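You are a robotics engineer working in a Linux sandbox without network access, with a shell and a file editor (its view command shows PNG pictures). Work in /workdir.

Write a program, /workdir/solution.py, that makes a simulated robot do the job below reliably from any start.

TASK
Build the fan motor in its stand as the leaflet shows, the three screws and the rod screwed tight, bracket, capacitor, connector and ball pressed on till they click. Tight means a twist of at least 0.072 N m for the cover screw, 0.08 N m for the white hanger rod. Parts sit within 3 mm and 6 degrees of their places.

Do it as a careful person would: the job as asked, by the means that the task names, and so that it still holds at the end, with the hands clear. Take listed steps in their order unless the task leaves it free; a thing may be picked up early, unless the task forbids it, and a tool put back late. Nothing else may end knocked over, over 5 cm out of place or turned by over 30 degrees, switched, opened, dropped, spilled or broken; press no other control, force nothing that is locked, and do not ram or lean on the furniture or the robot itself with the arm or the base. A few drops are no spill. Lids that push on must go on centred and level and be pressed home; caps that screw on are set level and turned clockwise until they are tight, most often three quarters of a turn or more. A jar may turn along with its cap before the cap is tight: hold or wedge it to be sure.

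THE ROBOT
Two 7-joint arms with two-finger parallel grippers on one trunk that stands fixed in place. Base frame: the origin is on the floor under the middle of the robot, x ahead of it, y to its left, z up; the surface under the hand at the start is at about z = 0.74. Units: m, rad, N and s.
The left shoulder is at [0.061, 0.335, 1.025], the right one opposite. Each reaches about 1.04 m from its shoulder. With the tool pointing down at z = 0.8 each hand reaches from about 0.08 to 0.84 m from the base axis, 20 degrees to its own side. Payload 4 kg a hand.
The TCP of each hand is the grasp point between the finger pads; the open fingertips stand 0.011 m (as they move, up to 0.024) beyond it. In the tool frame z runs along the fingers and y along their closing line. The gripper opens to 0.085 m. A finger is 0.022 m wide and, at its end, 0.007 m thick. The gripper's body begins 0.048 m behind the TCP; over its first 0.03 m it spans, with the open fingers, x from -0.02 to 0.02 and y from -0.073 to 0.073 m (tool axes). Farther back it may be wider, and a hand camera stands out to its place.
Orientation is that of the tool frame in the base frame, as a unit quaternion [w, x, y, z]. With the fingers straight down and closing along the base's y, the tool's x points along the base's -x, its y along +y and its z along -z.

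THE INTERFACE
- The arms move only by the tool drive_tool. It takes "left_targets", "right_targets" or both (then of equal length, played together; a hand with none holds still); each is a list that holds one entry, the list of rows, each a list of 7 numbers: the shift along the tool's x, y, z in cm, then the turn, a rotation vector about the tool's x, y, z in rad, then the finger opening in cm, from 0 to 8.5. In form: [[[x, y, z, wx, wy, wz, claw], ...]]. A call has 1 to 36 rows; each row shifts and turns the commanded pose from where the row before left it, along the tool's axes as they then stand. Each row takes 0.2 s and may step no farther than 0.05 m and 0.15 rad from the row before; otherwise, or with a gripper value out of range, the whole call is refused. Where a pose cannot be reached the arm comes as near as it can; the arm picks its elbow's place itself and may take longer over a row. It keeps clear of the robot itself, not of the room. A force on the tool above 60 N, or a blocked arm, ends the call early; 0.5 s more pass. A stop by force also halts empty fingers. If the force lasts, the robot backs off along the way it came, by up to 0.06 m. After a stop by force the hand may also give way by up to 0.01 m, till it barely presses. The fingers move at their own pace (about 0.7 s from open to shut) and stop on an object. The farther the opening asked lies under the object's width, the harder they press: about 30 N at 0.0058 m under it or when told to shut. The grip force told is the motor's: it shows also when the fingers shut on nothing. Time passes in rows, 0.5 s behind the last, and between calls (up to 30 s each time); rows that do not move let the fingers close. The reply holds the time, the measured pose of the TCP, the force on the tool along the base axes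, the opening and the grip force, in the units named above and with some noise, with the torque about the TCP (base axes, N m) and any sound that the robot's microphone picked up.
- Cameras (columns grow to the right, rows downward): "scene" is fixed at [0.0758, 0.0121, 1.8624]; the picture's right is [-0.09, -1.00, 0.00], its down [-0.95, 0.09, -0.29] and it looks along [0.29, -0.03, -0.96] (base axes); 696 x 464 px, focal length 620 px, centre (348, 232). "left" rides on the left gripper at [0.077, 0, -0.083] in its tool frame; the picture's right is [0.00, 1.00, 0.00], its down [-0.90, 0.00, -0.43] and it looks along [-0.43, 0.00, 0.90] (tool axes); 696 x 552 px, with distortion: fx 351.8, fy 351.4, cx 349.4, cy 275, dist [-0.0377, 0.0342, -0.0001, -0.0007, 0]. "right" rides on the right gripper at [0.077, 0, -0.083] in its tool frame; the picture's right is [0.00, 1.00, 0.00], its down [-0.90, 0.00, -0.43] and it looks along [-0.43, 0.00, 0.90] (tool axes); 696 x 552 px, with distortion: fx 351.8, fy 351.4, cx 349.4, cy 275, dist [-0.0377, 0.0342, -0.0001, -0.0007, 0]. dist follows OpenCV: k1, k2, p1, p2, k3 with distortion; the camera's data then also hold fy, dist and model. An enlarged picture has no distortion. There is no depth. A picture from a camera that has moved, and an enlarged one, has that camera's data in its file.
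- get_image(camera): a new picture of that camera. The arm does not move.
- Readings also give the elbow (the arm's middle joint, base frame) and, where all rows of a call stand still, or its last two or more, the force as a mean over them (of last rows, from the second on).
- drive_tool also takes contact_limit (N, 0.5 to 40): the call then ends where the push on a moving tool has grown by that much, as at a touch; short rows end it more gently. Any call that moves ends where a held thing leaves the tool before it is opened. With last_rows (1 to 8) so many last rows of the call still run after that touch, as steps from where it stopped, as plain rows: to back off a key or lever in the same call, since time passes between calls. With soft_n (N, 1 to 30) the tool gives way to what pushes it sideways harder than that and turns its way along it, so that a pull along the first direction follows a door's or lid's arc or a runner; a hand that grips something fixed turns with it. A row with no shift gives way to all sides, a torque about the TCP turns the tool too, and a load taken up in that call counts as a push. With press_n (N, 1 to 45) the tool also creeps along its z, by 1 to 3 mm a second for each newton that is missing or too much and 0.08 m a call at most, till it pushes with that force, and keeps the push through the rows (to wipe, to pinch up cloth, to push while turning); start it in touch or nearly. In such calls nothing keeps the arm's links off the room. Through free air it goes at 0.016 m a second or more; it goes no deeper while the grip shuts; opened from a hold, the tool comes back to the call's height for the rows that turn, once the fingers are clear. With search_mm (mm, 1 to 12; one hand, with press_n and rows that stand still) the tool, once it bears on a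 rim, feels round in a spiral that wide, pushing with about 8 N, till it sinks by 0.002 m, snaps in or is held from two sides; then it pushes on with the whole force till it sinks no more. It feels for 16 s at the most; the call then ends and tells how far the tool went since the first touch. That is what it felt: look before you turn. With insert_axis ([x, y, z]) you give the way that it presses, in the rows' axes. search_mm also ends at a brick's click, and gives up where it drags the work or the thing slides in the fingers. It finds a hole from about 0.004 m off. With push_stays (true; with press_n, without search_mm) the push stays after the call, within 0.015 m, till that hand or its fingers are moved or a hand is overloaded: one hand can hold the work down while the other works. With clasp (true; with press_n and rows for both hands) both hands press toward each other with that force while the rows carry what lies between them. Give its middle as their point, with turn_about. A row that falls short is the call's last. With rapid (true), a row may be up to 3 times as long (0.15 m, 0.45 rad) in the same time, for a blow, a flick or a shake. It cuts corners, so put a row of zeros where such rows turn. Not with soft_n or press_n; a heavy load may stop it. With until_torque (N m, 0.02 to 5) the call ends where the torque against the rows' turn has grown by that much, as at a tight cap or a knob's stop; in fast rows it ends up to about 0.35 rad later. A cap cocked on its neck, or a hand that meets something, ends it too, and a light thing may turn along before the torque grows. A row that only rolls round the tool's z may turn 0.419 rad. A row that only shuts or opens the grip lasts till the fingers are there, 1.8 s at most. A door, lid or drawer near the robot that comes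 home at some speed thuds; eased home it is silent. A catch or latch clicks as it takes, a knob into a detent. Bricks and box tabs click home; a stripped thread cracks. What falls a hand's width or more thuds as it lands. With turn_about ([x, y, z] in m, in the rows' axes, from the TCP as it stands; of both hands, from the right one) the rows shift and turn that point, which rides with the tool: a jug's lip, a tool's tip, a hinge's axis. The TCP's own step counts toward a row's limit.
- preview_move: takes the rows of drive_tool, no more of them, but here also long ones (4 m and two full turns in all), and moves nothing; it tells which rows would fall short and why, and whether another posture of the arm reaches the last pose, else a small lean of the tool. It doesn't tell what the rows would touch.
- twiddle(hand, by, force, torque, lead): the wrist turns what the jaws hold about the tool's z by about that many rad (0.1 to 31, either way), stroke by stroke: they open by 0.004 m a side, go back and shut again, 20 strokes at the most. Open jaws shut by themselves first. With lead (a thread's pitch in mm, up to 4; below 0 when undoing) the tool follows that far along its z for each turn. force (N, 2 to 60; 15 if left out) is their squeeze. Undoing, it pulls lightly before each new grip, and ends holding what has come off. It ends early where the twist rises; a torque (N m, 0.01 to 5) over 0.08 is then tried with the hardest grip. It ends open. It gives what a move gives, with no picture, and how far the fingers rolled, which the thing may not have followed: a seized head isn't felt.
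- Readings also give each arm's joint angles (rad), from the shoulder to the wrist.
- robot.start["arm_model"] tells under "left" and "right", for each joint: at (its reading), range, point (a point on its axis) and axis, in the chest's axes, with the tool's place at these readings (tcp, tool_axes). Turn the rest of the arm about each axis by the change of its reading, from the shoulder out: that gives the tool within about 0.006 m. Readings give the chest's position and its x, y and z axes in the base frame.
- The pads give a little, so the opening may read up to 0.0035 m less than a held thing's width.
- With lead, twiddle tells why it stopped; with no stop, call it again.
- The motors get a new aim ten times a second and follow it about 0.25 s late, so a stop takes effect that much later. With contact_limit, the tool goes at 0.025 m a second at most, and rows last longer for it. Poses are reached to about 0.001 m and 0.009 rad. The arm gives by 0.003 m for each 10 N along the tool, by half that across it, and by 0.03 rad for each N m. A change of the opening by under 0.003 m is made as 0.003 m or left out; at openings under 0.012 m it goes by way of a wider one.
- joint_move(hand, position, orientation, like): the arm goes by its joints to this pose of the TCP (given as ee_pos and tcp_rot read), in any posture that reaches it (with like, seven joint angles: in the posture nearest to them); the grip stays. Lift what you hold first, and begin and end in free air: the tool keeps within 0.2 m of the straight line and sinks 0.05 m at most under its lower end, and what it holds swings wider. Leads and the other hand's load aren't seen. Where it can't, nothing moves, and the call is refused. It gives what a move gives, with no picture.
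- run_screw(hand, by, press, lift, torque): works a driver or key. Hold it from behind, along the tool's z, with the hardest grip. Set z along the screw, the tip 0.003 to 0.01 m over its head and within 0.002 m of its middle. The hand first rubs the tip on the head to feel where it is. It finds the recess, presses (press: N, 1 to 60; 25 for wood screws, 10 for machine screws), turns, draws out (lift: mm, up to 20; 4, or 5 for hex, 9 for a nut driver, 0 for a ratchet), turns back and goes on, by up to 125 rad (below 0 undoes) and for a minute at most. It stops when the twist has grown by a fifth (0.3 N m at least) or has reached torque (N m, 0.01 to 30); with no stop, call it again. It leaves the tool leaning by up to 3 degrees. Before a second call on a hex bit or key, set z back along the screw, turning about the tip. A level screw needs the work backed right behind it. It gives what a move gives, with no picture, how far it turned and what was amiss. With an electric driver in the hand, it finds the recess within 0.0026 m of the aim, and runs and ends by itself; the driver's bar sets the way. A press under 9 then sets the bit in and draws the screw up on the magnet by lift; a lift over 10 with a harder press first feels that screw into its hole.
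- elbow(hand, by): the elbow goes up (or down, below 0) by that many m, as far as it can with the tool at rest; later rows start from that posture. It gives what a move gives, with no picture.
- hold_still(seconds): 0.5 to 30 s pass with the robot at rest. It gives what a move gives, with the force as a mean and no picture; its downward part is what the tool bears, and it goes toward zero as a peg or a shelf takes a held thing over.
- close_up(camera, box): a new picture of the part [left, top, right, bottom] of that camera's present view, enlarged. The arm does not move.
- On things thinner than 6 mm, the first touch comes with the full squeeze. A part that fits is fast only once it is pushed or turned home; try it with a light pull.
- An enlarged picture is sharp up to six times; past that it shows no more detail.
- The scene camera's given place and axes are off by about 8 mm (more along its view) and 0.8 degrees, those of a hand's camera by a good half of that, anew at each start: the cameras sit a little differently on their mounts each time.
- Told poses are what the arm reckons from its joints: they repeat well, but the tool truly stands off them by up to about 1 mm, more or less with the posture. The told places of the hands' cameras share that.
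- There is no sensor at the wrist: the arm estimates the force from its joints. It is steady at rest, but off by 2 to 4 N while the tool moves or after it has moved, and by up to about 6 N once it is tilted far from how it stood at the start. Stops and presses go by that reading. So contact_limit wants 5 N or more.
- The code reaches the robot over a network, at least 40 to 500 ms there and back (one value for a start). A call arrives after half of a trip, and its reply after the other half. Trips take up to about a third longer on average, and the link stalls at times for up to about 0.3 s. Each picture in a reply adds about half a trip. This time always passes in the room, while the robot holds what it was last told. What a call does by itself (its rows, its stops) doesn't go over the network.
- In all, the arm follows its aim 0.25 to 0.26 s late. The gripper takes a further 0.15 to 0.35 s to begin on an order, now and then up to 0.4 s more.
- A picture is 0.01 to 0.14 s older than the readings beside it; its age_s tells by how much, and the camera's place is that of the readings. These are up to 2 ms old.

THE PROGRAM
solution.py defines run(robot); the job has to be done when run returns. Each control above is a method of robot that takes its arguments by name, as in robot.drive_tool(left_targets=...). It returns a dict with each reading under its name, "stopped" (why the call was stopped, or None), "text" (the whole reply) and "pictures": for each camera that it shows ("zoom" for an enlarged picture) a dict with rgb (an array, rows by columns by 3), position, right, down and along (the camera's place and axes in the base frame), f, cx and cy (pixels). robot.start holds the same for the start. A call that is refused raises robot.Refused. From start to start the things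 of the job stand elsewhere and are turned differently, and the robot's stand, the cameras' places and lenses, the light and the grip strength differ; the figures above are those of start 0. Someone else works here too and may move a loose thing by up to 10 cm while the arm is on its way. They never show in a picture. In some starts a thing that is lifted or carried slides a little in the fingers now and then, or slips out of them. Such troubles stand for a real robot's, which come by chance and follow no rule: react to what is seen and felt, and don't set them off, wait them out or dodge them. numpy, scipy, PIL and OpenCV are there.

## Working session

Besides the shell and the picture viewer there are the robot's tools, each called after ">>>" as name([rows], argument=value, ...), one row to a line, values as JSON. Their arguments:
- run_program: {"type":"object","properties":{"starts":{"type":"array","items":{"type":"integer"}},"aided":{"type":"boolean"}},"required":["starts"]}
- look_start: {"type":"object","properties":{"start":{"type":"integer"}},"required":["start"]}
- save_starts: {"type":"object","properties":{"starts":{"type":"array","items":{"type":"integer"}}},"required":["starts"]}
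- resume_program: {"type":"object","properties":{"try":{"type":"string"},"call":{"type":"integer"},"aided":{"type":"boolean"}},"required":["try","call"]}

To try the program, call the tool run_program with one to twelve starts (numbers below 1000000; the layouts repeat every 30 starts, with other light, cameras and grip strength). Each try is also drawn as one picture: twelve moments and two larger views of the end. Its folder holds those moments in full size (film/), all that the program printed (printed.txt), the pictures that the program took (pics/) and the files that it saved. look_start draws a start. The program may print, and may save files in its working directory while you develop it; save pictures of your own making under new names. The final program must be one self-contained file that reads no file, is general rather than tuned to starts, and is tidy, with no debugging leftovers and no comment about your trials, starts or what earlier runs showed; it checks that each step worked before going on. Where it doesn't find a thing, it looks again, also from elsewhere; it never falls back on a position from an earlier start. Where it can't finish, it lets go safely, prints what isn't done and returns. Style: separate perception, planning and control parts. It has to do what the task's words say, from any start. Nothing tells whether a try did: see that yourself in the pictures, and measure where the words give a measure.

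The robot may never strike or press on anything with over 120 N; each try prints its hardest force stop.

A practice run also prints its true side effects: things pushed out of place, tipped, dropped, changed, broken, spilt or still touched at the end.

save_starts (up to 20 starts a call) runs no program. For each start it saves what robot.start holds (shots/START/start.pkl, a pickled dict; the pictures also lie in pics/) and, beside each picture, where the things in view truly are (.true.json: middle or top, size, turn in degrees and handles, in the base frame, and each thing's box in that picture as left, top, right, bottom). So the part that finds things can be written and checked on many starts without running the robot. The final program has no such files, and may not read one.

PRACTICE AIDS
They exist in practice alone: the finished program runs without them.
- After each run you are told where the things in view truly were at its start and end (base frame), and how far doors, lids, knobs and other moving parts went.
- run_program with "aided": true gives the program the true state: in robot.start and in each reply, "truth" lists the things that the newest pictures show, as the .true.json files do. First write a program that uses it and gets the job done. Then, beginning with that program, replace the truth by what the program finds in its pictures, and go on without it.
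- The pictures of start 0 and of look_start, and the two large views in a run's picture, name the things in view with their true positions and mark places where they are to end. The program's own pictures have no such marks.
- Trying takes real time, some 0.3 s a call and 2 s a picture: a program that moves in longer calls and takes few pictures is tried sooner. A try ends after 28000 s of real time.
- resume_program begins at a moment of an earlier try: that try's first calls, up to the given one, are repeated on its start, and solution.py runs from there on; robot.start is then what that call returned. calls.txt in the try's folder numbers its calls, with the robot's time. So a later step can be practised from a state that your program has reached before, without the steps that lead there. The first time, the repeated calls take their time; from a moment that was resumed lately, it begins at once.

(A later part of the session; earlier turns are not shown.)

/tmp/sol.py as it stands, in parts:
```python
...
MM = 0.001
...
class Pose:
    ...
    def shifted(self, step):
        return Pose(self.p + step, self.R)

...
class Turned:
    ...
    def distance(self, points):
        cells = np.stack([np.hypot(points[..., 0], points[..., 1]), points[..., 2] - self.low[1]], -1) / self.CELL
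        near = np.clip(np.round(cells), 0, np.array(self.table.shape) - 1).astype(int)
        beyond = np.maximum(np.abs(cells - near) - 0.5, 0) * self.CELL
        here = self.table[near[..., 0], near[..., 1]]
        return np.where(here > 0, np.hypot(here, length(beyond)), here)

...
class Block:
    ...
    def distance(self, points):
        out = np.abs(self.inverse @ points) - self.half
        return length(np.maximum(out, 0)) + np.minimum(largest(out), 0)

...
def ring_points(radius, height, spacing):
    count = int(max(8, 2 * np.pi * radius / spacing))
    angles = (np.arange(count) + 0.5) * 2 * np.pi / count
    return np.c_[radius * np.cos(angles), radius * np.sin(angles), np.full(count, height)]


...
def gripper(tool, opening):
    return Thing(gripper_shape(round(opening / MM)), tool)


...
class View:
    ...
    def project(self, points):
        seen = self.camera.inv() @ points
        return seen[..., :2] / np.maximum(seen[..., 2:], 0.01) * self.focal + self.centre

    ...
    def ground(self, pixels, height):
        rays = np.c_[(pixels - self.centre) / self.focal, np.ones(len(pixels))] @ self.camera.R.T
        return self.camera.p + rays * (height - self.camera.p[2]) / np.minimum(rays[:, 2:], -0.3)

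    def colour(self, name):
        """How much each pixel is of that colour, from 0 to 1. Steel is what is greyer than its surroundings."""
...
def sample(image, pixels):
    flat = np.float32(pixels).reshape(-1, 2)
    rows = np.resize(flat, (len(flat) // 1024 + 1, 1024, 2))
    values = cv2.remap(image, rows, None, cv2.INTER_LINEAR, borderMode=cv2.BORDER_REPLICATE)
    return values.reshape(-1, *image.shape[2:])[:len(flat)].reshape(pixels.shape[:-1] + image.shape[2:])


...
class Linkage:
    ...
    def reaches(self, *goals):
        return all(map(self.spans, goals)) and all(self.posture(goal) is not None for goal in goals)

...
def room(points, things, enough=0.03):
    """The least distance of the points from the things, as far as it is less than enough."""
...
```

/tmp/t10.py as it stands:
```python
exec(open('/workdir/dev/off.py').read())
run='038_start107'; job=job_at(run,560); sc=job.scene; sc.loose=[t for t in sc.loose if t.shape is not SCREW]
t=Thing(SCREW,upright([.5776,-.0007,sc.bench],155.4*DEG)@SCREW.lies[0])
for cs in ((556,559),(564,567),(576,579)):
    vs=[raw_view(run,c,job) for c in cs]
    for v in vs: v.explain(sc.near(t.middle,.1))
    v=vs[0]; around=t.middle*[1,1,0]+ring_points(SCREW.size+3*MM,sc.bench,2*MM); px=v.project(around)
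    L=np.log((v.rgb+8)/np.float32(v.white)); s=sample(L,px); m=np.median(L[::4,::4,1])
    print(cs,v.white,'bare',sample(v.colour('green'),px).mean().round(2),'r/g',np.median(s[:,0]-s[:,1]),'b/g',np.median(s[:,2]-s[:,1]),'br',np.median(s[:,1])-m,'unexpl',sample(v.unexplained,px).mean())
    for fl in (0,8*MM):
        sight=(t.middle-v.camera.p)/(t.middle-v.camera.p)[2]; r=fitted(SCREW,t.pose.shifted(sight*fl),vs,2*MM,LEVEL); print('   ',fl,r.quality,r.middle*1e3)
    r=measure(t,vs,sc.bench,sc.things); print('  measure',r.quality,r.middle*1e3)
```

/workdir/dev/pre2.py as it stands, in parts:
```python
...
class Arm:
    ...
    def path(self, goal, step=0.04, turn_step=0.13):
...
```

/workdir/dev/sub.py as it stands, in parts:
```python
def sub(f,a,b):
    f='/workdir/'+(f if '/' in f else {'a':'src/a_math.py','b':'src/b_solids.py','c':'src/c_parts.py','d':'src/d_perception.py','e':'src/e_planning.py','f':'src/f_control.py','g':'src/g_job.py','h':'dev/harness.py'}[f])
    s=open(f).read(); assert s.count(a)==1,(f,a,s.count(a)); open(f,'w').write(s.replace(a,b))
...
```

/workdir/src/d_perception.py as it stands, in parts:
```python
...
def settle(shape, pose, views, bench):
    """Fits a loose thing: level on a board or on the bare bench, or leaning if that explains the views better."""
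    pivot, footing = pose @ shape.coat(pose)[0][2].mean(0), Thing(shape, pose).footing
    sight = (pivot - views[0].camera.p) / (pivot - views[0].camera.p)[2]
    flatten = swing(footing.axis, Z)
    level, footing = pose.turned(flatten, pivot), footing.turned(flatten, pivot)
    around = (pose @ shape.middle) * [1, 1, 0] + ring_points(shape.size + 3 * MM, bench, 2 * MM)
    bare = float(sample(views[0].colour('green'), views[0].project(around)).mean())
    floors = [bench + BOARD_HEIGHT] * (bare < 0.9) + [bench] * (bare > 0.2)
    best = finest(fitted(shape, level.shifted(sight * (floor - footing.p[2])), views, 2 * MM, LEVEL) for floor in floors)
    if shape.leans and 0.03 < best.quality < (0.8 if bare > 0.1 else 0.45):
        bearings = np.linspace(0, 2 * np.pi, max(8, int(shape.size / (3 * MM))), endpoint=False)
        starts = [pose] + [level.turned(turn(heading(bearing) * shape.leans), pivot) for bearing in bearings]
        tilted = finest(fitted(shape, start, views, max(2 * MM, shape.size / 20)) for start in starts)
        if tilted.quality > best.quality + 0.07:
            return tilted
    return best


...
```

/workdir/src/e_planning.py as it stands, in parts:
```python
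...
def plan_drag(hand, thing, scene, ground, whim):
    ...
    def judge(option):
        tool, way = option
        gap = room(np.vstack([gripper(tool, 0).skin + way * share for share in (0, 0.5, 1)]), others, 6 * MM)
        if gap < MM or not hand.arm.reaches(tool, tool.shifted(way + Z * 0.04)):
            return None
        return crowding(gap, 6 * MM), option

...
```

```bash
cd /workdir; python3 - <<'P'
import sys
sys.path.insert(0,'dev')
from sub import *
sub('d',"""    around = (pose @ shape.middle) * [1, 1, 0] + ring_points(shape.size + 3 * MM, bench, 2 * MM)
    bare = float(sample(views[0].colour('green'), views[0].project(around)).mean())
""","""    around = views[0].project((pose @ shape.middle) * [1, 1, 0] + ring_points(shape.size + 3 * MM, bench, 2 * MM))
    bare = float(sample(views[0].colour('green'), around).mean() / max(sample(views[0].unexplained, around).mean(), 0.7))
""")
sub('e',"""        gap = room(np.vstack([gripper(tool, 0).skin + way * share for share in (0, 0.5, 1)]), others, 6 * MM)
        if gap < MM or not hand.arm.reaches(tool, tool.shifted(way + Z * 0.04)):
            return None
""","""        outline = gripper(tool, 0).skin
        gap = room(np.vstack([outline + way * share for share in (0, 0.5, 1)]), others, 6 * MM)
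        if gap < MM or ground.distance(outline + way).min() < 3 * MM:
            return None
        if not hand.arm.reaches(tool, tool.shifted(way + Z * 0.04)):
            return None
""")
P
python3 /tmp/t10.py; cat /tmp/t6.py; cat src/g_job.py | head -c 24000
```

```text
(556, 559) [0.96 1.   0.98] bare 0.76 r/g -0.21778584 b/g -0.023476839 br -0.034661293 unexpl 0.7619047619047619
    0 0.5736187468237796 [577.6   -0.69 743.9 ]
    0.008 0.35143327535761537 [578.8   -0.56 751.9 ]
  measure 0.5736187468237796 [577.6   -0.69 743.9 ]
(564, 567) [0.99 1.   0.98] bare 0.76 r/g -0.2312932 b/g -0.029721975 br -0.021839619 unexpl 0.7619047619047619
    0 0.4200916746659229 [576.61  -0.82 743.9 ]
    0.008 0.5504647672451362 [578.37  -1.67 751.9 ]
  measure 0.4287118688255124 [576.55  -0.79 743.9 ]
(576, 579) [0.96 1.   0.98] bare 0.69 r/g -0.20177436 b/g -0.037305355 br -0.07642746 unexpl 0.6904761904761905
    0 0.5447252688320097 [577.72  -0.58 743.89]
    0.008 0.4296957295795226 [577.16   1.01 751.9 ]
  measure 0.5447252688320097 [577.72  -0.58 743.89]
exec(open('/tmp/t4.py').read().split("for c in (548")[0])
s=recognise([raw_view(run,548,job)],[SCREW],sc.motor,sc.things)[0]
for cs in ((1264,662),(662,1264),(1264,)):
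    vs=[raw_view(run,c,job) for c in cs]
    for v in vs: v.explain(sc.near(s.middle,.1))
    m=measure(s,vs,sc.bench,sc.things); print(cs,m and (m.quality,m.middle*1e3,m.pose.axis))
s=m or s
v=raw_view(run,1264,job); g=Ground(v,s.middle,sc.bench); sc.loose.append(s); step=job.steps[8]
for h in job.hands: h.aim=h.home
t0=time.process_time(); gr,p=job.choose_grasp(job.hands,s,g,step,False); print(p,gr and (gr.hand.name,gr.width,gr.opening,(s.footing.inv()@gr.tool).p,(s.footing.inv()@gr.tool).R[:,0]),time.process_time()-t0)
t0=time.process_time(); tool,way=plan_drag(job.hands[1],s,sc,g,job.whim); print(tool.p*1e3,tool.R[:,0],way*1e3,s.pose@(Z*.0175)*1e3,time.process_time()-t0)


# ======================================================================================
# Control: the job
# ======================================================================================

OVERTRAVEL = 8 * MM     # the arm gives, so it has to aim this far past a thing to feel it
MISSING = -3 * MM       # fingertips that get this far below a seated part's top have found no part
CALIBRATION_VIEWS = ((0, 0.28, 10), (0, 0.23, 32), (-1.2, 0.2, 12), (1.2, 0.2, 12),     # roll, distance, slant
                     (-0.7, 0.23, 26), (0.7, 0.23, 26), (0, 0.19, 14))
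SEARCH = [0, 0] + [0.6 * MM * heading(k * np.pi / 2) for k in (0, 2, 1, 3)] + [1.3 * MM * heading(k + 0.5) for k in range(6)]


class Job:
    """Builds the motor."""

    def __init__(self, robot):
        self.link, self.scene = Link(robot), Scene()
        self.hands = Hand(self.link, 'left'), Hand(self.link, 'right')
        self.post_hands(0.0, 0.36)
        self.steps, self.done = leaflet_steps(), []
        self.lost, self.mistaken = [], []       # parts that have gone astray; sightings that were not borne out
        self.setbacks = 0

    def whim(self, hand, tool):
        """A cost by chance for each way to hold a hand. It changes and grows with the setbacks in a step."""
        leanings = np.random.default_rng([self.setbacks, hand.side + 1]).uniform(-1, 1, (3, 3))
        return 0.25 * self.setbacks * (1 + np.sin(2 * np.sum(leanings * tool.R) + 3 * leanings[0, 0]))

    # ---- Getting about ----

    def other(self, hand):
        return self.hands[hand is self.hands[0]]

    def post_hands(self, middle, aside):
        """Gives the hands their places to wait, that far to both sides of a y."""
        for hand in self.hands:
            place = np.array([0.33, middle + aside * hand.side, WAITING_HEIGHT])
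            hand.home = pointing_down(place, hand.arm.azimuth(place))
            self.other(hand).arm.neighbour = hand.arm.bones(hand.arm.posture(hand.home))

    def by_nearness(self):
        return sorted(self.hands, key=lambda hand: length(hand.aim.p - self.scene.motor.p))

    def obstacles(self, hand):
        other = self.other(hand)
        return [*self.scene.things, other.body, other.forearm, *([other.carried] if other.load else [])]

    def travel(self, hand, goal, rest=0):
        if hand.twisted:
            place = np.array([0.33, hand.home.p[1] - 0.2 * hand.side, 1.12])
            with contextlib.suppress(Failure):
                self.rise(hand)
                hand.untwist(pointing_down(place, hand.arm.azimuth(place)))
        for pose in route(hand.arm, hand.aim, goal, hand.outline, self.obstacles(hand), self.scene.bench + BOARD_HEIGHT)[:-1]:
            hand.move(pose, tolerance=20 * MM)
        hand.move(goal, rest=rest)

    def rise(self, hand):
        """Takes a hand up far enough for a move by the joints."""
        hand.move(hand.arm.drawn_in(hand.aim.shifted(Z * max(1.12 - hand.aim.p[2], 0))), tolerance=0.1)

    def park(self, hand):
        """Sends a hand to its place; if no straight way leads there, up and then by the joints. An upper arm
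        that has turned on the way is turned back."""
        try:
            if length(hand.aim.p - hand.home.p) > 0.01:
                self.travel(hand, hand.home)
        except Failure:
            self.rise(hand)
            hand.swing_to(hand.home)
        if abs(hand.reading('joint angles')[2]) > 0.8:
            with contextlib.suppress(Failure):
                hand.swing_to(hand.home)

    def look(self, hand, point, radius=0.06, distance=0.19, slant=12, bearing=None):
        self.park(self.other(hand))
        bearing = hand.arm.azimuth(point) if bearing is None else bearing
        self.travel(hand, plan_look(hand.arm, hand.outline, self.obstacles(hand), point, distance, slant * DEG, bearing), 2)
        return hand.picture(point, radius)

    def look_twice(self, hand, thing, bearing=None):
        """Two close views of a thing, at different slants."""
        size = thing.shape.size
        hand.spread()
        views = [self.look(hand, thing.middle, max(0.06, 1.2 * size), 0.17 + 1.3 * size, slant, bearing)
                 for slant in (12, 32)]
        for view in views:
            view.explain(self.scene.near(thing.middle, 0.1, but=thing))
        return views

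    # ---- Finding things ----

    def set_up(self):
        for hand in self.hands[::-1]:
            if self.scene.motor is None:
                hand.swing_to(hand.home)
        self.find_motor(self.hands[0])
        for hand in self.hands:
            self.calibrate(hand)
        self.scene.fixtures = [Thing(LEAFLET, self.scene.motor @ LEAFLET_PLACE)]
        self.note(self.survey([step.shape for step in self.steps] + [STRIP, DRIVER]))

    def find_motor(self, hand):
        for x, y in (0.44, 0.1), (0.36, 0.1), (0.4, -0.1), (0.44, 0.3):
            spot = np.array([x, y, 1.12])
            self.travel(hand, leaning(pointing_down(spot, 0), np.pi, 0.3, spot), 2)
            stand = find_stand(hand.picture(np.array([x + 0.06, y - 0.02, BENCH_TOP]), 0.22), BENCH_TOP)
            if stand:
                return self.note_motor(upright([*stand.p[:2], BENCH_TOP + RIM_HEIGHT], stand.yaw))
        raise Failure('the stand is not to be seen')

    def note_motor(self, pose):
        self.scene.motor, self.scene.built['lower cover'] = pose, Thing(LOWER_COVER, pose)
        for hand in self.hands:
            hand.arm.wall = pose.p[1] - WALL_DISTANCE
        self.post_hands(pose.p[1], 0.51)

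    def calibrate(self, hand):
        """Finds how the hand's camera sits, from four views of the stand that agree and a touch on its plate."""
        motor, sights = self.scene.motor, []
        for roll, distance, slant in CALIBRATION_VIEWS:
            with contextlib.suppress(Failure):
                view = self.look(hand, motor.p, 0.1, distance, slant, hand.arm.azimuth(motor.p) + roll)
                stand = find_stand(view, self.scene.bench, (motor.p, 25 * MM))
                sights += [(view, stand)] if stand else []
            best = min(itertools.combinations(sights, 4), key=lambda some: calibrate(some)[2], default=sights)
            if len(best) == 4 and calibrate(best)[2] < 0.7 * MM:
                break
        if len(best) < 3:
            raise Failure(f'the {hand.name} camera does not make out the stand')
        plate = calibrate(best)[1] @ np.array([-0.09, 0, PLATE_HEIGHT - RIM_HEIGHT])
        hand.camera_error, seen, _ = calibrate(best, self.feel_height(hand, plate) + RIM_HEIGHT - PLATE_HEIGHT)
        hand.white = white_of(best)
        if hand is self.hands[0]:
            self.note_motor(seen)
        else:
            hand.bias, hand.aim = hand.bias + motor.p - seen.p, hand.aim.shifted(motor.p - seen.p)

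    def feel_height(self, hand, point):
        hand.set_claw(0)
        over = pointing_down(point + Z * 0.075, hand.arm.azimuth(point))
        self.travel(hand, over)
        hand.move(over.shifted(-Z * 0.035))
        self.sink(hand, over.shifted(-Z * 0.07))
        height = hand.pose.p[2] - finger_length(0) + 0.3 * MM
        hand.move(over)
        hand.set_claw(0.06)
        return height

    def sink(self, hand, goal):
        """Goes down gently to the goal, or till the tool bears on something. Gives the way that was left."""
        for _ in range(4):
            before = hand.aim.p[2]
            touched = hand.feel(goal)
            self.check_load(hand)
            if not touched or before - hand.aim.p[2] < 1.2 * MM or hand.aim.p[2] - goal.p[2] < MM:
                break
        return hand.pose.p[2] - goal.p[2]

    def overview(self, hand, point, distance=0.345):
        """A view from high up, in a list; or an empty list where the hand cannot get to."""
        hand.spread()
        with contextlib.suppress(Failure):
            return [self.look(hand, np.r_[point[:2], self.scene.bench + BOARD_HEIGHT], 0.39 * distance, distance, 10)]
        return []

    def hand_for(self, point):
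        return self.hands[int(point[1] < self.scene.motor.p[1])]

    def survey(self, shapes, xs=(-0.1, 0.11), ys=(0.19, 0.39)):
        """Looks over the bench on both sides of the stand for things of these shapes."""
        views = [view for hand in self.hands[::-1] for row, y in enumerate(ys) for x in (xs[::-1] if row % 2 else xs)
                 for view in self.overview(hand, self.scene.motor.p + [x, y * hand.side, 0])]
        return self.recognise(views, shapes)

    def known(self, shapes):
        """What is not to be taken for things of these shapes."""
        return self.scene.things + [thing for thing in self.mistaken if thing.shape in shapes]

    def recognise(self, views, shapes):
        return recognise(views, shapes, self.scene.motor, self.known(shapes))

    def unseen(self):
        """The shapes of the parts that are neither built in nor known to lie about."""
        needed = Counter(step.shape for step in self.steps if step.name not in self.scene.built)
        return list((needed - Counter(thing.shape for thing in self.scene.loose)).elements())

    def note(self, things):
        for thing in things:
            (self.scene.fixtures if thing.shape in (STRIP, DRIVER) else self.scene.loose).append(thing)

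    def search(self, shape, point=None):
        """Looks for a thing that is missing: first near the point where it was, then everywhere."""
        def nearby():
            hand = self.hand_for(point)
            return self.recognise(self.overview(hand, point, 0.36) + self.overview(hand, point, 0.23), [shape])

        def on_stand():
            hand, motor = self.by_nearness()[0], self.scene.motor
            hand.spread()
            views = [self.look(hand, motor.p, 0.11, 0.29, 16, hand.arm.azimuth(motor.p) + roll) for roll in (-1.3, 1.3)]
            return find_on_stand(views, shape, motor, self.known([shape]))

        everywhere = functools.partial(self.survey, [shape])
        closely = functools.partial(self.survey, [shape], (-0.19, 0, 0.18), (0.07, 0.27, 0.47))
        if point is None:
            looks = closely, on_stand, everywhere
        elif self.scene.over_stand(point):
            looks = on_stand, nearby, everywhere, closely
        else:
            looks = nearby, everywhere, on_stand, closely
        for look in looks:
            found = look()
            if found:
                return self.note(found)
        self.mistaken.clear()

    def examine(self, hand, thing):
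        """Measures a loose thing from close by. Gives it anew, with the ground that it rests on."""
        shape, bench = thing.shape, self.scene.bench
        wish = hand.arm.azimuth(thing.middle) + (0, 1, -1)[self.setbacks % 3]
        views = self.look_twice(hand, thing, open_side(thing, self.scene.near(thing.middle, 0.05, but=thing), wish))
        self.scene.loose.remove(thing)
        if self.scene.over_stand(thing.middle):
            seen = perched(shape, thing.pose, views)
            ground = seen.quality > FAIR_QUALITY and Level(bench + PLATE_HEIGHT)
        else:
            seen = measure(thing, views, bench, self.scene.things)
            ground = seen and Ground(views[0], seen.middle, bench)
        if not ground:
            self.search(shape, thing.middle)
            self.mistaken.append(thing)
            raise Failure(f'the {shape.name} was not where it had been seen')
        seen = right_way_up(seen, views[0])
        if shape is UPPER_COVER:
            seen = Thing(shape, first_ear_ahead(seen.pose), seen.quality)
        self.scene.loose.append(seen)
        self.note(stray for stray in self.recognise(views, self.unseen()) if stray.quality > FAIR_QUALITY)
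        return seen, ground

    # ---- Taking things ----

    def fetch(self, step):
        """Gets the step's part into a hand that can put it in. Gives that hand."""
        for turn_ in range(5):
            thing = self.choose_part(step.shape)
            hand = self.hand_for(thing.middle)
            thing, ground = self.examine(hand, thing)
            awkward = thing.stance != UPRIGHT and turn_ == 0 and self.setbacks % 3 == 2
            grasp, purpose = self.choose_grasp(self.hands, thing, ground, step, awkward)
            if grasp and grasp.hand is not hand:
                hand = grasp.hand
                thing, ground = self.examine(hand, thing)
                grasp, purpose = self.choose_grasp([hand], thing, ground, step, awkward)
            if not grasp:
                self.drag(hand, thing, ground)
                continue
            self.pick(grasp, thing)
            if purpose == 'work':
                return hand
            if purpose == 'pass':
                return self.pass_over(hand, step)
            self.lay_down(hand, step, purpose == 'right')
        raise Failure(f'the {step.shape.name} offers no hold')

    def choose_part(self, shape):
        """The loose part of that shape that is easiest to take."""
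        if not any(thing.shape is shape for thing in self.scene.loose):
            strips = (thing.middle for thing in self.scene.fixtures if thing.shape is STRIP and shape is SCREW)
            self.search(shape, next(strips, None))
        things = [thing for thing in self.scene.loose if thing.shape is shape]
        if not things:
            raise Failure(f'no {shape.name} is to be found')
        things.sort(key=lambda thing: thing.pose.tilt - 20 * room(thing.skin, self.scene.near(thing.middle, 0.05, but=thing)))
        return things[self.setbacks // 3 % len(things)]

    def useful_grasp(self, hands, thing, ground, step):
        """A grasp with which to put the thing in, to pass it to the other hand or to right it; with that purpose."""
        def working(grasp):
            cost, tool = self.setting(grasp.hand, step, grasp.tool.inv() @ thing.pose, grasp.width, step.entry)
            return cost if tool else None

        def passing(grasp):
            grips = taking_grips(thing.shape, thing.pose.inv() @ grasp.tool, grasp.width)
            return next((cost for cost, _, _ in grips), None)

        if thing.stance == UPRIGHT:
            purpose, sequel = 'work', working
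        elif thing.stance == FALLEN and thing.shape is not SCREW:
            purpose, sequel = 'right', functools.partial(cost_of_righting, thing=thing)
        elif thing.shape is SCREW and overhangs(thing, ground):
            return None
        else:
            purpose, sequel = 'pass', passing
            _, grip, width = min(tool_poses(WORKING_HOLDS[thing.shape], Pose()), key=lambda option: option[0])
            hands = [hand for hand in hands if self.setting(self.other(hand), step, grip.inv(), width, step.entry)[1]]
        holds = USEFUL_HOLDS[thing.stance][thing.shape]
        grasp = plan_grasp(hands, thing, holds, self.scene, ground, sequel, self.whim)
        return grasp and (grasp, purpose)

    def choose_grasp(self, hands, thing, ground, step, awkward):
        """A useful grasp; or, if there is none or the thing has proved to lie awkwardly, one with which to shift it."""
        choice = not awkward and self.useful_grasp(hands, thing, ground, step)
        if choice:
            return choice
        holds = SHIFTING_HOLDS.get((thing.shape, thing.stance), []) + USEFUL_HOLDS[thing.stance][thing.shape]
        sequel = functools.partial(cost_of_shifting, thing=thing)
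        return plan_grasp(hands, thing, holds, self.scene, ground, sequel, self.whim), 'shift'

    def drag(self, hand, thing, ground):
        """Draws a thing out from between its neighbours, under the fingertips."""
        tool, way = plan_drag(hand, thing, self.scene, ground, self.whim)
        hand.set_claw(0)
        self.travel(hand, tool.shifted(Z * 0.035))
        self.sink(hand, tool.shifted(-Z * OVERTRAVEL))
        hand.push(5, np.linspace(0 * Z, way, 13))
        hand.move(hand.aim.shifted(Z * 0.035))
        self.scene.loose.remove(thing)
        self.scene.loose.append(Thing(thing.shape, thing.pose.shifted(way / 2)))

    def pick(self, grasp, thing):
        hand, tool, width, opening = grasp
        over = above(tool, thing)
        hand.set_claw(opening)
        self.travel(hand, over, 2)
        view = hand.picture(thing.middle, max(0.05, 1.2 * thing.shape.size))
        view.explain(self.scene.near(thing.middle, 0.1, but=thing))
        seen = fit(thing.shape, thing.pose, [view], 1.5 * MM, LEVEL)
        if view.edge_score(thing.shape, seen)[0] < 0.15 or length(seen.p - thing.pose.p) > 3 * MM:
            raise Failure(f'the {thing.shape.name} has moved')
        to_the_floor = tool.p[2] - finger_length(width) - thing.skin[:, 2].min() < 1.2 * MM
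        beyond = 3 * MM * to_the_floor
        if self.sink(hand, tool.shifted(-Z * beyond)) > beyond + 2.5 * MM:
            hand.move(over)
            raise Failure(f'the fingers met something at the {thing.shape.name}')
        hand.set_claw(0)
        if thing.shape is SCREW and thing.stance == FALLEN:     # it swings round between the pads
            width = min(width, max(hand.opening, 4 * MM) + MM)
        if not hand.holds(width):
            hand.set_claw(opening)
            hand.move(over)
            raise Failure(f'the fingers missed the {thing.shape.name}')
        slip = (hand.pose.inv() @ tool.p) * [1, 0, not to_the_floor]
        hand.load = Load(thing.shape, (tool.inv() @ thing.pose).shifted(slip), width, thing.footing.inv() @ thing.pose)
        self.scene.loose.remove(thing)
        hand.move(over, 15 * MM)
        self.check_load(hand)

    def check_load(self, hand):
        if hand.load and not hand.holds(hand.load.width):
            raise Failure(f'the {hand.load.shape.name} has slipped from the fingers')

    def regard(self, hand):
        """Finds how the held part sits in the fingers, with the other hand's camera looking on from the side.
        Gives the view of the holding hand."""
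        part, watcher, views = hand.carried, self.other(hand), []
        radius = max(0.045, 1.15 * part.shape.size)
        watcher.spread()
        with contextlib.suppress(Failure):
            beside = plan_side_look(watcher.arm, watcher.outline, self.obstacles(watcher), part, hand.body, hand.arm)
            self.travel(watcher, beside, 2)
            views.append(watcher.picture(part.middle, radius, [hand.body]))
        self.park(watcher)
        views.insert(0, hand.picture(part.pose.p, radius))
        self.check_load(hand)
        hand.load = hand.load._replace(pose=hand.pose.inv() @ held_pose(hand.carried, hand.pose, views))
        return views[0]

    def pass_over(self, giver, step):
        """Hands a part that is held by its foot to the other hand, which takes it by its top."""
        taker, shape = self.other(giver), step.shape
        meeting = plan_meeting(giver, taker, self.scene,
                               lambda grip, width: self.setting(taker, step, grip.inv(), width, step.entry)[1], self.whim)
        if not meeting:
            raise Failure(f'the hands cannot meet to pass the {shape.name}')
        showing, grip, width = meeting
        self.travel(giver, showing, 2)
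        taker.spread()
        views = []
        for pose in backed_off(giver.carried.pose @ grip):
            (taker.move if views else functools.partial(self.travel, taker))(pose, rest=2)
            views.append(taker.picture(giver.carried.middle, 0.055, [giver.body]))
        seen = spot(shape, giver.carried.pose, views, 4.5 * MM, swings(giver.pose.R[:, 1]))
        self.check_load(giver)
        if seen.quality < LEAST_QUALITY:
            raise Failure(f'the {taker.name} camera does not make out the {shape.name}')
        taking = seen.pose @ grip
        taker.set_claw(width + 9 * MM)
        taker.move(taking @ Pose(-Z * 0.015))
        taker.feel(taking)
        slip = (taker.pose.inv() @ taking.p) * [1, 0, 1]
        taker.set_claw(0)
        if not taker.holds(width) or slip[2] > 2.5 * MM:
            taker.set_claw(width + 9 * MM)
            taker.back_off(0.05)
            raise Failure(f'the {taker.name} hand missed the {shape.name}')
        giver.set_claw(giver.load.width + 8 * MM)
        giver.load, taker.load = None, Load(shape, grip.inv().shifted(slip), width, Pose())
        giver.back_off(0.05)
        self.park(giver)
        return taker

    def lay_down(self, hand, step, righted=False):
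        """Puts the held part down, upright or as it lay, where it can be taken up again in a better way."""
        self.park(self.other(hand))
        resting = Pose() if righted else hand.load.resting
        boards = Level(self.scene.bench + BOARD_HEIGHT)
        tool = plan_laying(hand, resting, self.scene, lambda thing: self.useful_grasp(self.hands, thing, boards, step))
        self.travel(hand, tool.shifted(Z * 0.03))
        self.sink(hand, tool.shifted(-Z * 12 * MM))
        self.scene.loose.append(hand.carried)
        self.let_go(hand)

    def let_go(self, hand):
        thing, width = hand.carried, hand.load.width
        hand.load = None
        hand.set_claw(width + 8 * MM)
        hand.move(above(hand.aim, thing), 15 * MM)

    # ---- Putting things in ----

    def setting(self, hand, step, carried, width, slack, now=None):
        return plan_setting(hand.arm, carried, width + 8 * MM, seat_of(step, self.scene), self.scene.things,
                            rise_of(step), slack * MM, 1 if step.shape is UPPER_COVER else step.shape.turns, now)

    def aligned(self, hand, step, now):
        """The tool pose with the held part on its seat."""
        for slack in step.entry, step.drop:
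            tool = self.setting(hand, step, hand.load.pose, hand.load.width, slack, now)[1]
            if tool:
                return tool
        raise Failure(f'the {step.name} cannot be put in as it is held')

    def put_in(self, hand, step):
        """Lowers the held part onto its seat; where it does not enter, looks again and tries beside.
        Gives how far above its seat it has stopped."""
        rise, tool = rise_of(step), None
        for offset in SEARCH:
            tool = self.aligned(hand, step, tool)
            if length(tool.shifted(Z * rise).p - hand.aim.p) > 2 * MM:
                self.travel(hand, tool.shifted(Z * rise), 2)
            view = self.regard(hand)
            view.hands = [*view.hands, hand.carried]
            self.remeasure(step.mate, [view], np.array([*step.offset[:2], step.mouth]) * MM, 0.6 * step.shape.size + 6 * MM)
            tool = self.aligned(hand, step, tool)
            hand.move(tool.shifted(offset + Z * (depth_of(step) + 8 * MM)))
            height = self.lower(hand, step, tool.shifted(offset - Z * OVERTRAVEL))
            if height < step.drop * MM:
                return height
            hand.move(hand.aim.shifted(Z * (rise - height)), rest=2)
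        raise Failure(f'the {step.name} does not go in')

    def lower(self, hand, step, goal):
        """Lowers the held part, and wriggles it where it has entered but sticks. The collar may have to draw
        the shaft to the middle of the upper cover. Gives the height above the seat."""
        self.sink(hand, goal)
        for stir in 1.5 * MM, 2.5 * MM:
            height = self.height_over_seat(hand, step)
            if step.entry * MM < height < depth_of(step) - 3 * MM:
                centre = self.scene.built['upper cover'] if step.shape is COLLAR and height < 6 * MM else hand.carried
                hand.push(8, stirring(stir, (centre.pose.p - hand.carried.pose.p) * [1, 1, 0]))
                self.check_load(hand)
        return self.height_over_seat(hand, step)

    def height_over_seat(self, hand, step):
        return hand.carried.pose.p[2] - seat_of(step, self.scene).p[2]

    def remeasure(self, name, views, mouth=None, radius=0.0, sweep=6 * DEG):
        """Fits a part of the motor anew, and last by its edges round the mouth that another part is to enter."""
        thing = self.scene.built[name]
        for view in views:
            view.explain(self.scene.near(thing.middle, 0.1, but=thing))
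        if thing.
```

```bash
cd /workdir; cat src/g_job.py | tail -c +24001
```

```text
shape in (UPPER_COVER, BRACKET):
            pose = fit(thing.shape, turned_round(thing, views, sweep), views, MM, BUILT_IN)
        else:
            pose = fit(thing.shape, thing.pose, views, 1.5 * MM, BUILT_IN)
        if radius:
            pose = fit(thing.shape.detail(mouth, radius), pose, views, 0.8 * MM, (0.3 * MM, 0.3 * MM) + BUILT_IN[2:5] + (1e-4,))
        self.scene.built[name] = Thing(thing.shape, pose)

    def press(self, hand, forces):
        """Pushes down, harder and harder, till something snaps or slides."""
        start = hand.pose.p[2]
        for force in forces:
            if not self.link.snapped and start - hand.pose.p[2] < 5 * MM:
                hand.push(force)

    def gauge(self, step, then=None, within=np.inf):
        """Feels with the fingertips how far a part stands above its seat; if asked, after doing something to it,
        provided it is there and within that height."""
        hand, tool, opening, rise = plan_push(self.by_nearness(), step, self.scene)
        self.park(self.other(hand))
        hand.set_claw(opening)
        self.travel(hand, tool.shifted(Z * rise))
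        height = self.sink(hand, tool.shifted(-Z * OVERTRAVEL)) - OVERTRAVEL
        if then and MISSING < height < within:
            then(hand)
            hand.move(hand.aim.shifted(Z * 3 * MM))
            height = self.sink(hand, tool.shifted(-Z * OVERTRAVEL)) - OVERTRAVEL
        hand.move(tool.shifted(Z * rise))
        return height

    def inspect(self, step):
        """Makes sure that a part is on its seat: by sight, and by touch where a doubt remains."""
        sure = self.scene.built[step.name].quality > 0
        views = self.look_twice(self.by_nearness()[0], self.scene.built[step.name])
        self.remeasure(step.name, views, sweep=60 * DEG)
        seated = looks_seated(self.scene.built[step.name], views)
        if step.shape in PUSHES and not (sure and seated):
            height = self.gauge(step, lambda hand: hand.push(10, stirring(MM)))
            if abs(height) > 2.2 * MM:
                self.unbuild(step, height)
        elif not seated:
            self.unbuild(step, 0.0)

    def square_cover(self, step):
        """Where the upper cover sits turned, pinches one of its ears together with the ear beneath it."""
        for allowed in 0.4 * DEG, DEG, 1.3 * DEG:
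            self.inspect(step)
            twist = abs(wrap(self.scene.built[step.name].pose.yaw - self.scene.built[step.mate].pose.yaw, EAR_ANGLES[1]))
            if twist < allowed:
                return
            if twist > 14 * DEG:
                break
            hand, tool = plan_squaring(self.by_nearness(), self.scene.built[step.mate].pose)
            self.park(self.other(hand))
            opening = EAR_WIDTH + 2 * twist * EAR_RADIUS + 14 * MM
            hand.set_claw(opening)
            self.travel(hand, tool.shifted(Z * 0.035))
            if self.sink(hand, tool) < 1.5 * MM:
                hand.set_claw(0)
                hand.set_claw(opening)
            hand.move(tool.shifted(Z * 0.035))
        self.unbuild(step, 0.0)

    def unbuild(self, step, height):
        """Takes note that a part is not on its seat after all, but at that height or missing."""
        thing = Thing(step.shape, self.scene.built.pop(step.name).pose.shifted(Z * height))
        (self.scene.loose if height > MISSING else self.lost).append(thing)
        raise Failure(f'the {step.name} is not on its seat')

    def snap_home(self, step):
        if not self.link.snapped:
            height = self.gauge(step, lambda hand: self.press(hand, (22, 32, 42)), step.entry * MM)
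            if not (self.link.snapped or MISSING < height < MM):
                self.unbuild(step, height)

    # ---- Screwing ----

    def tighten_screw(self, step):
        """Turns a screw till the pads slip round its head, which takes more twist than is asked for."""
        screw, height = self.scene.built[step.name].pose, self.gauge(step)
        if not MISSING < height < step.entry * MM:
            self.unbuild(step, height)
        hand, offset, first, middle, last = plan_screw_strokes(self.by_nearness(), screw, self.scene.motor)
        self.park(self.other(hand))
        hand.set_claw(16 * MM)
        look = functools.partial(self.look, hand, screw.p + Z * 0.02, 0.03, 0.16, 8, middle)
        for turns in [max(height + MM, 0) / SCREW_PITCH + 0.2] + [0.9] * 5:
            self.wind_screw(hand, functools.partial(screw_tool, screw, offset), first, last, turns)
            before = look()
            before.explain([self.scene.built[step.mate]])
            screw = screw_head(screw, before)
            held = self.nip_screw(hand, functools.partial(screw_tool, screw, 0.6 * offset), middle)
            if held and likeness(screw, before, look()) > 0.9 and self.gauge(step) < 1.2 * MM:
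                return
            hand.set_claw(16 * MM)
        height = self.gauge(step)
        if not MISSING < height < 3 * MM:
            self.unbuild(step, height)
        raise Failure(f'the {step.name} does not come tight')

    def wind_screw(self, hand, tool_at, first, last, turns):
        """Runs a screw down in long strokes, till the turns are made or the head slips from the pads."""
        forth = [tool_at(bearing, 0.3 * MM) for bearing in np.linspace(first, last, 11)]
        back = [tool_at(bearing, 3 * MM) for bearing in np.linspace(last, first, 9)]
        self.travel(hand, tool_at(first, 0.02))
        self.sink(hand, back[-1])
        for stroke in range(int(turns * 2 * np.pi / (first - last)) + 1):
            if hand.play([*back[:9 * (stroke > 0)], forth[0], 0.0, *forth[1:], 16 * MM], rapid=True):
                hand.set_claw(16 * MM)
                break
            hand.raise_elbow()
        hand.move(hand.aim.shifted(Z * 0.015))

    def nip_screw(self, hand, tool_at, middle):
        """An eighth of a turn with a deep grip. Tells whether the pads kept hold of the head."""
        stroke = [tool_at(middle + angle, -0.5 * MM) for angle in np.linspace(0.4, -0.4, 9)]
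        self.travel(hand, stroke[0].shifted(Z * 0.015))
        self.sink(hand, stroke[0])
        hand.play([0.0, *stroke[1:]])
        held = hand.opening > 7.8 * MM
        hand.set_claw(16 * MM)
        hand.move(hand.aim.shifted(Z * 0.015))
        return held

    def tighten_rod(self, step):
        rod, bracket = (self.scene.built[name].pose for name in (step.name, 'bracket'))
        tight = False
        for _ in range(4):
            height = self.gauge(step)
            if not MISSING < height < step.entry * MM:
                self.unbuild(step, height)
            if tight and height < 1.5 * MM:
                return
            turner, turning, holder, holding = plan_rod_turning(self.hands, rod, upright(bracket.p, self.scene.motor.yaw),
                                                                self.scene.things)
            self.park(turner)
            holder.set_claw(56 * MM)
            self.travel(holder, holding @ Pose(-Z * 0.05))
            holder.feel(holding, 10)
            holder.set_claw(0)
            tight = self.turn_rod(turner, turning, height)
            self.park(turner)
            holder.set_claw(56 * MM)
            holder.move(holding @ Pose(-Z * 0.05))
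        raise Failure('the rod does not come tight')

    def turn_rod(self, hand, turning, height):
        """Runs the rod nearly down in long strokes, and then turns it till the twist rises. Tells whether it did."""
        rolls = [turning @ upright((0, 0, 0), roll) for roll in np.linspace(-2.5, 2.5, 13)]
        advance = ROD_PITCH * 5 / (2 * np.pi)
        hand.set_claw(32 * MM)
        self.travel(hand, rolls[0].shifted(Z * 0.05))
        self.sink(hand, rolls[0])
        strokes = int((height - 0.6 * MM) / advance)
        for stroke in range(strokes):
            forth = [pose.shifted(-Z * advance * (stroke + k / 12)) for k, pose in enumerate(rolls)]
            back = [pose.shifted(-Z * advance * (stroke + 1)) for pose in rolls[::-1]]
            if hand.play([0.0, *forth[1:], 32 * MM, *back[1:7 if stroke == strokes - 1 else 13]], rapid=True):
                break
        tight = any(hand.twiddle(6.0, 0.15, ROD_PITCH) for _ in range(3))
        hand.set_claw(32 * MM)
        hand.move(hand.aim.shifted(Z * 0.06))
        return tight

    # ---- The steps ----

    def place(self, step):
        hand = self.fetch(step)
        self.link.snapped = False
        height = self.put_in(hand, step)
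        if step.finish == 'snap':
            self.press(hand, (20, 30))
        self.scene.built[step.name] = Thing(step.shape, seat_of(step, self.scene), float(height < step.entry * MM))
        self.let_go(hand)

    def recover(self, step):
        """Gets both hands free after something has failed, and finds what has been lost. A part that has
        slipped right over its seat may have fallen into place."""
        if any(hand.load for hand in self.hands):
            self.link.act('hold_still', seconds=1.5)
        for hand in self.hands:
            dropped = hand.load and not hand.holds(hand.load.width) and hand.carried
            if dropped:
                hand.load, seat = None, seat_of(step, self.scene)
                if length((dropped.pose.p - seat.p)[:2]) < 5 * MM:
                    self.scene.built[step.name] = Thing(step.shape, seat, 0)
                else:
                    self.lost.append(dropped)
            if not hand.load and hand.opening > hand.claw + 2 * MM:
                hand.set_claw(hand.opening + 8 * MM)
            if dropped:
                hand.back_off(0.04)
        for hand in self.hands:
            if hand.load:
                self.lay_down(hand, step)
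        while self.lost:
            thing = self.lost.pop()
            self.search(thing.shape, thing.middle)

    def work(self, step):
        finish = {'snap': self.snap_home, 'square': self.square_cover,
                  'tighten screw': self.tighten_screw, 'tighten rod': self.tighten_rod}
        self.recover(step)
        if step.name == 'screw 1' and self.setbacks % 3 == 2:
            self.square_cover(self.done[-1])
        if step.name not in self.scene.built:
            self.place(step)
        if step.finish:
            finish[step.finish](step)
        if step.shape not in (SCREW, UPPER_COVER):
            self.inspect(step)

    def persist(self, name, action, most):
        """Tries an action till it works out."""
        for setbacks in range(most):
            self.setbacks = setbacks
            try:
                return action()
            except (Failure, ValueError, IndexError, cv2.error) as failure:
                print(f'{name}: {failure}')
        raise Failure(f'giving up at the {name}')

    def build(self):
        self.persist('first look', self.set_up, 3)
        for step in self.steps:
            self.link.snapped = False
            self.persist(step.name, functools.partial(self.work, step), 16)
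            self.done.append(step)

    def withdraw(self):
        """Sets down what is still held, and takes both hands clear."""
        for hand in self.hands:
            with contextlib.suppress(Failure):
                if hand.load:
                    self.sink(hand, hand.aim.shifted(Z * (self.scene.bench - hand.carried.skin[:, 2].min())))
                    self.let_go(hand)
            with contextlib.suppress(Failure):
                self.park(hand)


def run(robot):
    job = Job(robot)
    try:
        job.build()
    except Failure as failure:
        print(f'{failure}; not done: {", ".join(step.name for step in job.steps if step not in job.done)}')
    job.withdraw()
```

```bash
cd /workdir; (timeout 300 python3 /tmp/t6.py 2>&1 | tail -8) ; timeout 250 python3 dev/dry.py 0 1 020_start1 2>&1 | tail -5; cat src/*.py | awk 'length>120' | wc -l; cat src/*.py | awk 'length>124' | wc -l
```

```text
driver 0.7394289262571819 [ 345.6 -104.5  765.4] [-0.   -1.    0.09] [ 345.89 -103.32  768.4 ]
[('screw', array([ 268., -200.,  752.])), ('screw', array([ 308., -175.,  752.]))]
(1264, 662) (np.float64(0.5622210544459116), array([356.39, -20.2 , 751.69]), array([0.39, 0.91, 0.16]))
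(662, 1264) (np.float64(0.5622210544459143), array([356.39, -20.2 , 751.69]), array([0.39, 0.91, 0.16]))
(1264,) (np.float64(0.553590076930321), array([356.34, -20.26, 751.7 ]), array([0.4 , 0.9 , 0.16]))
shift None 1.4425112100000002
[359.16 -13.81 780.8 ] [-0.03  1.    0.  ] [17.5  30.31  0.  ] [359.31 -13.48 752.87] 0.11807570099999953
020_start1 28s rows 5935 screw:shift l l0 o14; screw:shift l l0 o14; screw:shift l l0 o14; capacitor:right r l35 o14;
bearing hidden 0.00/0.00 angle 94/94 | rotor ring hidden 0.17/0.17 angle 91/91 | stator hidden 0.06/0.06 angle 90/90 | spacer hidden 0.00/0.00 angle 95/95 | upper cover hidden 0.10/0.10 angle 74/74 | screw hidden 0.15/0.16 angle 93/93 | collar hidden 0.00/0.00 angle 95/95 | bracket hidden 0.22/0.22 angle 92/92 | capacitor hidden 0.03/0.03 angle 114/114 | connector hidden 0.13/0.13 angle 102/102 | rod hidden 0.33/0.33 angle 55/55 | bell hidden 0.35/0.35 angle 57/57 | ball hidden 0.16/0.16 angle 107/107 | 33
12
```

```bash
cd /workdir; cat src/a_math.py src/f_control.py
```

```text
import contextlib
import copy
import functools
import itertools
from collections import Counter, namedtuple

import cv2
import numpy as np
from scipy import ndimage
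from scipy.optimize import least_squares
from scipy.spatial.transform import Rotation

MM = 0.001
DEG = np.pi / 180
X, Y, Z = np.eye(3)


# ======================================================================================
# Geometry
# ======================================================================================

def length(v):
    return np.sqrt(np.einsum('...i,...i', v, v))


def largest(v):
    return np.maximum(np.maximum(v[..., 0], v[..., 1]), v[..., 2])


def unit(v):
    return v / np.maximum(length(v), 1e-12)[..., None]


def turn(vector):
    """Rotation matrix of a rotation vector."""
    return cv2.Rodrigues(np.asarray(vector, float))[0]


def turn_vector(matrix):
    return Rotation.from_matrix(matrix).as_rotvec()


def orthonormal(matrix):
    left, _, right = np.linalg.svd(matrix)
    return left @ right


def wrap(angle, period=2 * np.pi):
    return (angle + period / 2) % period - period / 2


def heading(angle):
    return np.array([np.cos(angle), np.sin(angle), 0.0])


def bearing_of(v):
    return np.arctan2(v[1], v[0])


def angle_between(a, b):
    return np.arccos(np.clip(unit(a) @ unit(b), -1, 1))


def swing(a, b):
    """The smallest rotation that takes direction a to direction b."""
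    axis = np.cross(a, b)
    if length(axis) < 1e-9:
        axis = np.cross(a, X if abs(a[0]) < 0.9 else Y)
    return turn(unit(axis) * angle_between(a, b))


class Pose:
    """A rigid transform."""

    def __init__(self, p=(0, 0, 0), R=None):
        self.p = np.array(p, float)
        self.R = np.eye(3) if R is None else np.array(R, float)

    def __matmul__(self, other):
        if isinstance(other, Pose):
            return Pose(self.p + self.R @ other.p, self.R @ other.R)
        return np.asarray(other) @ self.R.T + self.p

    def inv(self):
        return Pose(-self.R.T @ self.p, self.R.T)

    def shifted(self, step):
        return Pose(self.p + step, self.R)

    def turned(self, R, about):
        return Pose(about + R @ (self.p - about), R @ self.R)

    @property
    def axis(self):
        return self.R[:, 2]

    @property
    def tilt(self):
        return angle_between(self.axis, Z)

    @property
    def yaw(self):
        return bearing_of((swing(self.axis, Z) @ self.R)[:, 0])


def upright(p, yaw=0.0):
    return Pose(p, turn(Z * yaw))


def pointing_down(p, bearing):
    """Tool pose with the fingers straight down and the camera on the side of the bearing."""
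    return Pose(p, turn(Z * bearing) @ np.diag([1.0, -1.0, -1.0]))


def leaning(tool, towards, angle, about):
    """The tool leant over about a point, so that its wrist comes towards a bearing."""
    return tool.turned(turn(heading(towards + np.pi / 2) * angle), about)


def lean_and_bearing(tool):
    """Splits a tool's orientation into its lean from straight down and its bearing."""
    lean = swing(-Z, tool.axis)
    return turn_vector(lean), bearing_of((lean.T @ tool.R)[:, 0])


# ======================================================================================
# Control: the arms
# ======================================================================================

ARM_GIVE = 0.5 * MM     # for each newton of a steady push

# A held part: its pose in the tool frame, the width between the pads, and how it can be put down again.
Load = namedtuple('Load', 'shape pose width resting')


class Link:
    """Passes calls on to the robot and keeps its latest readings."""

    def __init__(self, robot):
        self.robot, self.readings, self.snapped = robot, robot.start, False

    def act(self, control, **arguments):
        try:
            self.readings = getattr(self.robot, control)(**arguments)
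        except self.robot.Refused as refusal:
            raise Failure(f'{control} was refused: {refusal}')
        self.snapped |= any('heard' in line and ('snap' in line or 'click' in line)
                            for line in self.readings['text'].splitlines())
        return self.readings


class Hand:
    """One arm with its gripper and camera."""

    def __init__(self, link, name):
        self.link, self.name = link, name
        self.side = 1 if name == 'left' else -1
        start = link.robot.start
        chest = Pose(start['chest position'], orthonormal(np.array(start['chest axes']).T))
        self.arm = Linkage(start['arm_model'][name], chest, self.side)
        self.home = None            # where it waits
        self.bias = np.zeros(3)     # added to told places, so that both hands agree on the motor
        self.camera_error, self.white = Pose(), np.ones(3)
        self.aim, self.claw, self.load = self.pose, self.opening, None

    def reading(self, what):
        return np.array(self.link.readings[f'{self.name}_{what}'])

    @property
    def pose(self):
        return Pose(self.reading('ee_pos') + self.bias, Rotation.from_quat(np.roll(self.reading('tcp_rot'), -1)).as_matrix())

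    @property
    def opening(self):
        return float(self.reading('opening'))

    @property
    def body(self):
        return gripper(self.pose, self.opening)

    @property
    def forearm(self):
        _, elbow, wrist = self.arm.forward(self.reading('joint angles'))[1][1::2]
        return Thing(FOREARM, Pose(elbow, swing(Z, unit(wrist - elbow))))

    @property
    def twisted(self):
        """Whether the shoulder or the wrist has turned over on passing its straight position. The arm then
        has little room to move."""
        joints = self.reading('joint angles')
        return abs(joints[2]) > np.pi / 2 or (joints[5] < 0 and abs(joints[4]) > np.pi / 2)

    @property
    def carried(self):
        return Thing(self.load.shape, self.pose @ self.load.pose)

    @property
    def outline(self):
        """Points on the gripper and on what it holds, in the tool frame."""
        points = gripper(Pose(), max(self.opening, self.claw)).skin[::2]
        return np.vstack([points, self.load.pose @ self.load.shape.skin[::3]]) if self.load else points

    def holds(self, width):
        return -4 * MM < self.opening - width < 2.5 * MM

    def oversees(self, point):
        return self.side * point[1] > 0 or length((point - self.arm.shoulder)[:2]) < 0.68

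    def reluctance(self, point):
        """The cost of sending this hand to a point: it keeps to its own side."""
        return 4 * max(0, -self.side * point[1])

    def play(self, poses, rest=0, **options):
        """Runs through poses and openings row by row. Tells whether the robot ended that early."""
        rows, start = [], self.aim
        for goal in [*poses, *[None] * rest]:
            step = Pose()
            if isinstance(goal, Pose):
                step, self.aim = self.aim.inv() @ goal, goal
            elif goal is not None:
                self.claw = goal
            rows.append([*(step.p * 100).tolist(), *turn_vector(step.R).tolist(), min(float(self.claw), FULL_OPENING) * 100])
        for first in range(0, len(rows), 36):
            stop = self.link.act('drive_tool', **{f'{self.name}_targets': [rows[first:first + 36]]}, **options)['stopped']
            if stop:
                course = unit(self.aim.p - start.p)
                on_line = self.aim.shifted(course * ((self.pose.p - self.aim.p) @ course))
                self.aim = on_line if "row's line" in stop else self.pose
                return True
        return False

    def move(self, goal, step=40 * MM, rest=0, tolerance=8 * MM):
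        """A straight move through free air. If the hand misses its aim, it takes its bearings and goes on."""
        if self.follow(goal, step, rest, 3 * MM) or self.follow(goal, step, rest, 8 * MM):
            return
        if length(self.pose.p - goal.p) > tolerance or length(turn_vector(self.pose.R @ goal.R.T)) > 12 * tolerance:
            raise Failure(f'the {self.name} hand cannot reach {goal.p.round(3)}')

    def follow(self, goal, step, rest, tolerance):
        """Goes in legs short enough to keep the elbow up. Rows are relative, so each reading serves to correct
        the idea of where they have put the aim. Tells whether the hand kept to that aim."""
        poses = self.arm.line(self.aim, goal, step)
        long_way = len(poses) > 5
        while poses:
            count = self.arm.leg(self.reading('joint angles'), poses) if long_way else len(poses)
            leg, poses = poses[:count], poses[count:]
            if self.play(leg, 0 if poses else rest):
                raise Failure(f'the {self.name} hand was stopped: {self.link.readings["stopped"]}')
            miss = self.aim.inv() @ self.pose
            if length(miss.p) > tolerance or length(turn_vector(miss.R)) > 0.1:
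                self.aim = self.pose
                return False
            self.aim = self.aim @ Pose(0.4 * miss.p, turn(0.2 * turn_vector(miss.R)))
            if long_way:
                self.raise_elbow()
        return True

    def back_off(self, way):
        self.move(self.aim @ Pose(-Z * way))

    def raise_elbow(self):
        if self.arm.elbow_astray(self.reading('joint angles')):
            self.link.act('elbow', hand=self.name, by=0.3)

    def swing_to(self, goal, like=None):
        """A move by the joints, high above the bench; into the posture with the elbow up, if no other is given."""
        self.link.act('joint_move', hand=self.name, position=(goal.p - self.bias).tolist(),
                      orientation=np.roll(Rotation.from_matrix(goal.R).as_quat(), 1).tolist(),
                      like=(self.arm.posture(goal) if like is None else like).tolist())
        self.aim = goal if length(self.pose.p - goal.p) < 3 * MM else self.pose

    def untwist(self, place):
        """Goes to a place with room all round, and there into the usual posture. A wrist that has turned over
        first straightens, turns back, and bends again."""
        self.swing_to(place, self.reading('joint angles'))
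        if self.reading('joint angles')[5] < 0:
            for joints, bend in (self.reading('joint angles'), -0.15), (self.arm.posture(place), 0.15):
                joints[5] = bend
                self.swing_to(self.arm.forward(joints)[0], joints)
        self.swing_to(place)

    def feel(self, goal, limit=7):
        """Goes towards the goal until the tool touches something. Tells whether it did."""
        return self.play(self.arm.line(self.aim, goal, 4 * MM), contact_limit=limit)

    def push(self, force, offsets=()):
        """Presses straight down with that force for a while, and eases off. Meanwhile the tool may go through
        some offsets from where it stands."""
        way = [self.aim.shifted(offset) for offset in offsets]
        if not self.play(way, 3 if way else 8, press_n=force, insert_axis=(-Z @ self.aim.R).tolist()):
            pressed = self.pose
            self.aim = pressed.shifted(-Z * force * ARM_GIVE)
            self.play([pressed], rest=1)
        self.aim = self.pose

    def twiddle(self, angle, torque, lead=0.0):
        """Turns what is between the fingers clockwise. Tells whether the twist rose to that torque."""
        reply = self.link.act('twiddle', hand=self.name, by=angle, force=30, torque=torque, lead=lead / MM)
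        self.aim, self.claw = self.pose, self.opening
        return 'torque asked' in (reply['stopped'] or '')

    def set_claw(self, opening):
        self.play([opening], rest=1)

    def spread(self):
        """Takes the fingers out of the camera's sight with the next move."""
        self.claw = max(self.claw, 0.06)

    def picture(self, point, radius, others=()):
        """An enlarged picture of what lies within the radius round the point."""
        seen = (self.pose @ CAMERA_ON_TOOL @ self.camera_error).inv() @ point
        lens = self.link.robot.start['pictures'][self.name]
        size = np.array(lens['rgb'].shape[1::-1])
        ray = seen[:2] / seen[2]
        middle = np.array([lens['cx'], lens['cy']]) + lens['f'] * ray * (1 + lens['dist'][0] * ray @ ray)
        half = size * np.clip(radius * lens['f'] * length(seen) / seen[2] ** 2 / size[1], 1 / 12, 1 / 2)
        middle = np.clip(middle, half, size - half)
        reply = self.link.robot.close_up(camera=self.name, box=np.r_[middle - half, middle + half].tolist())
        picture = dict(reply['pictures']['zoom'])
        picture['position'] = picture['position'] + self.bias
        return View(picture, self.camera_error, self.white, [self.body, *others])
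```

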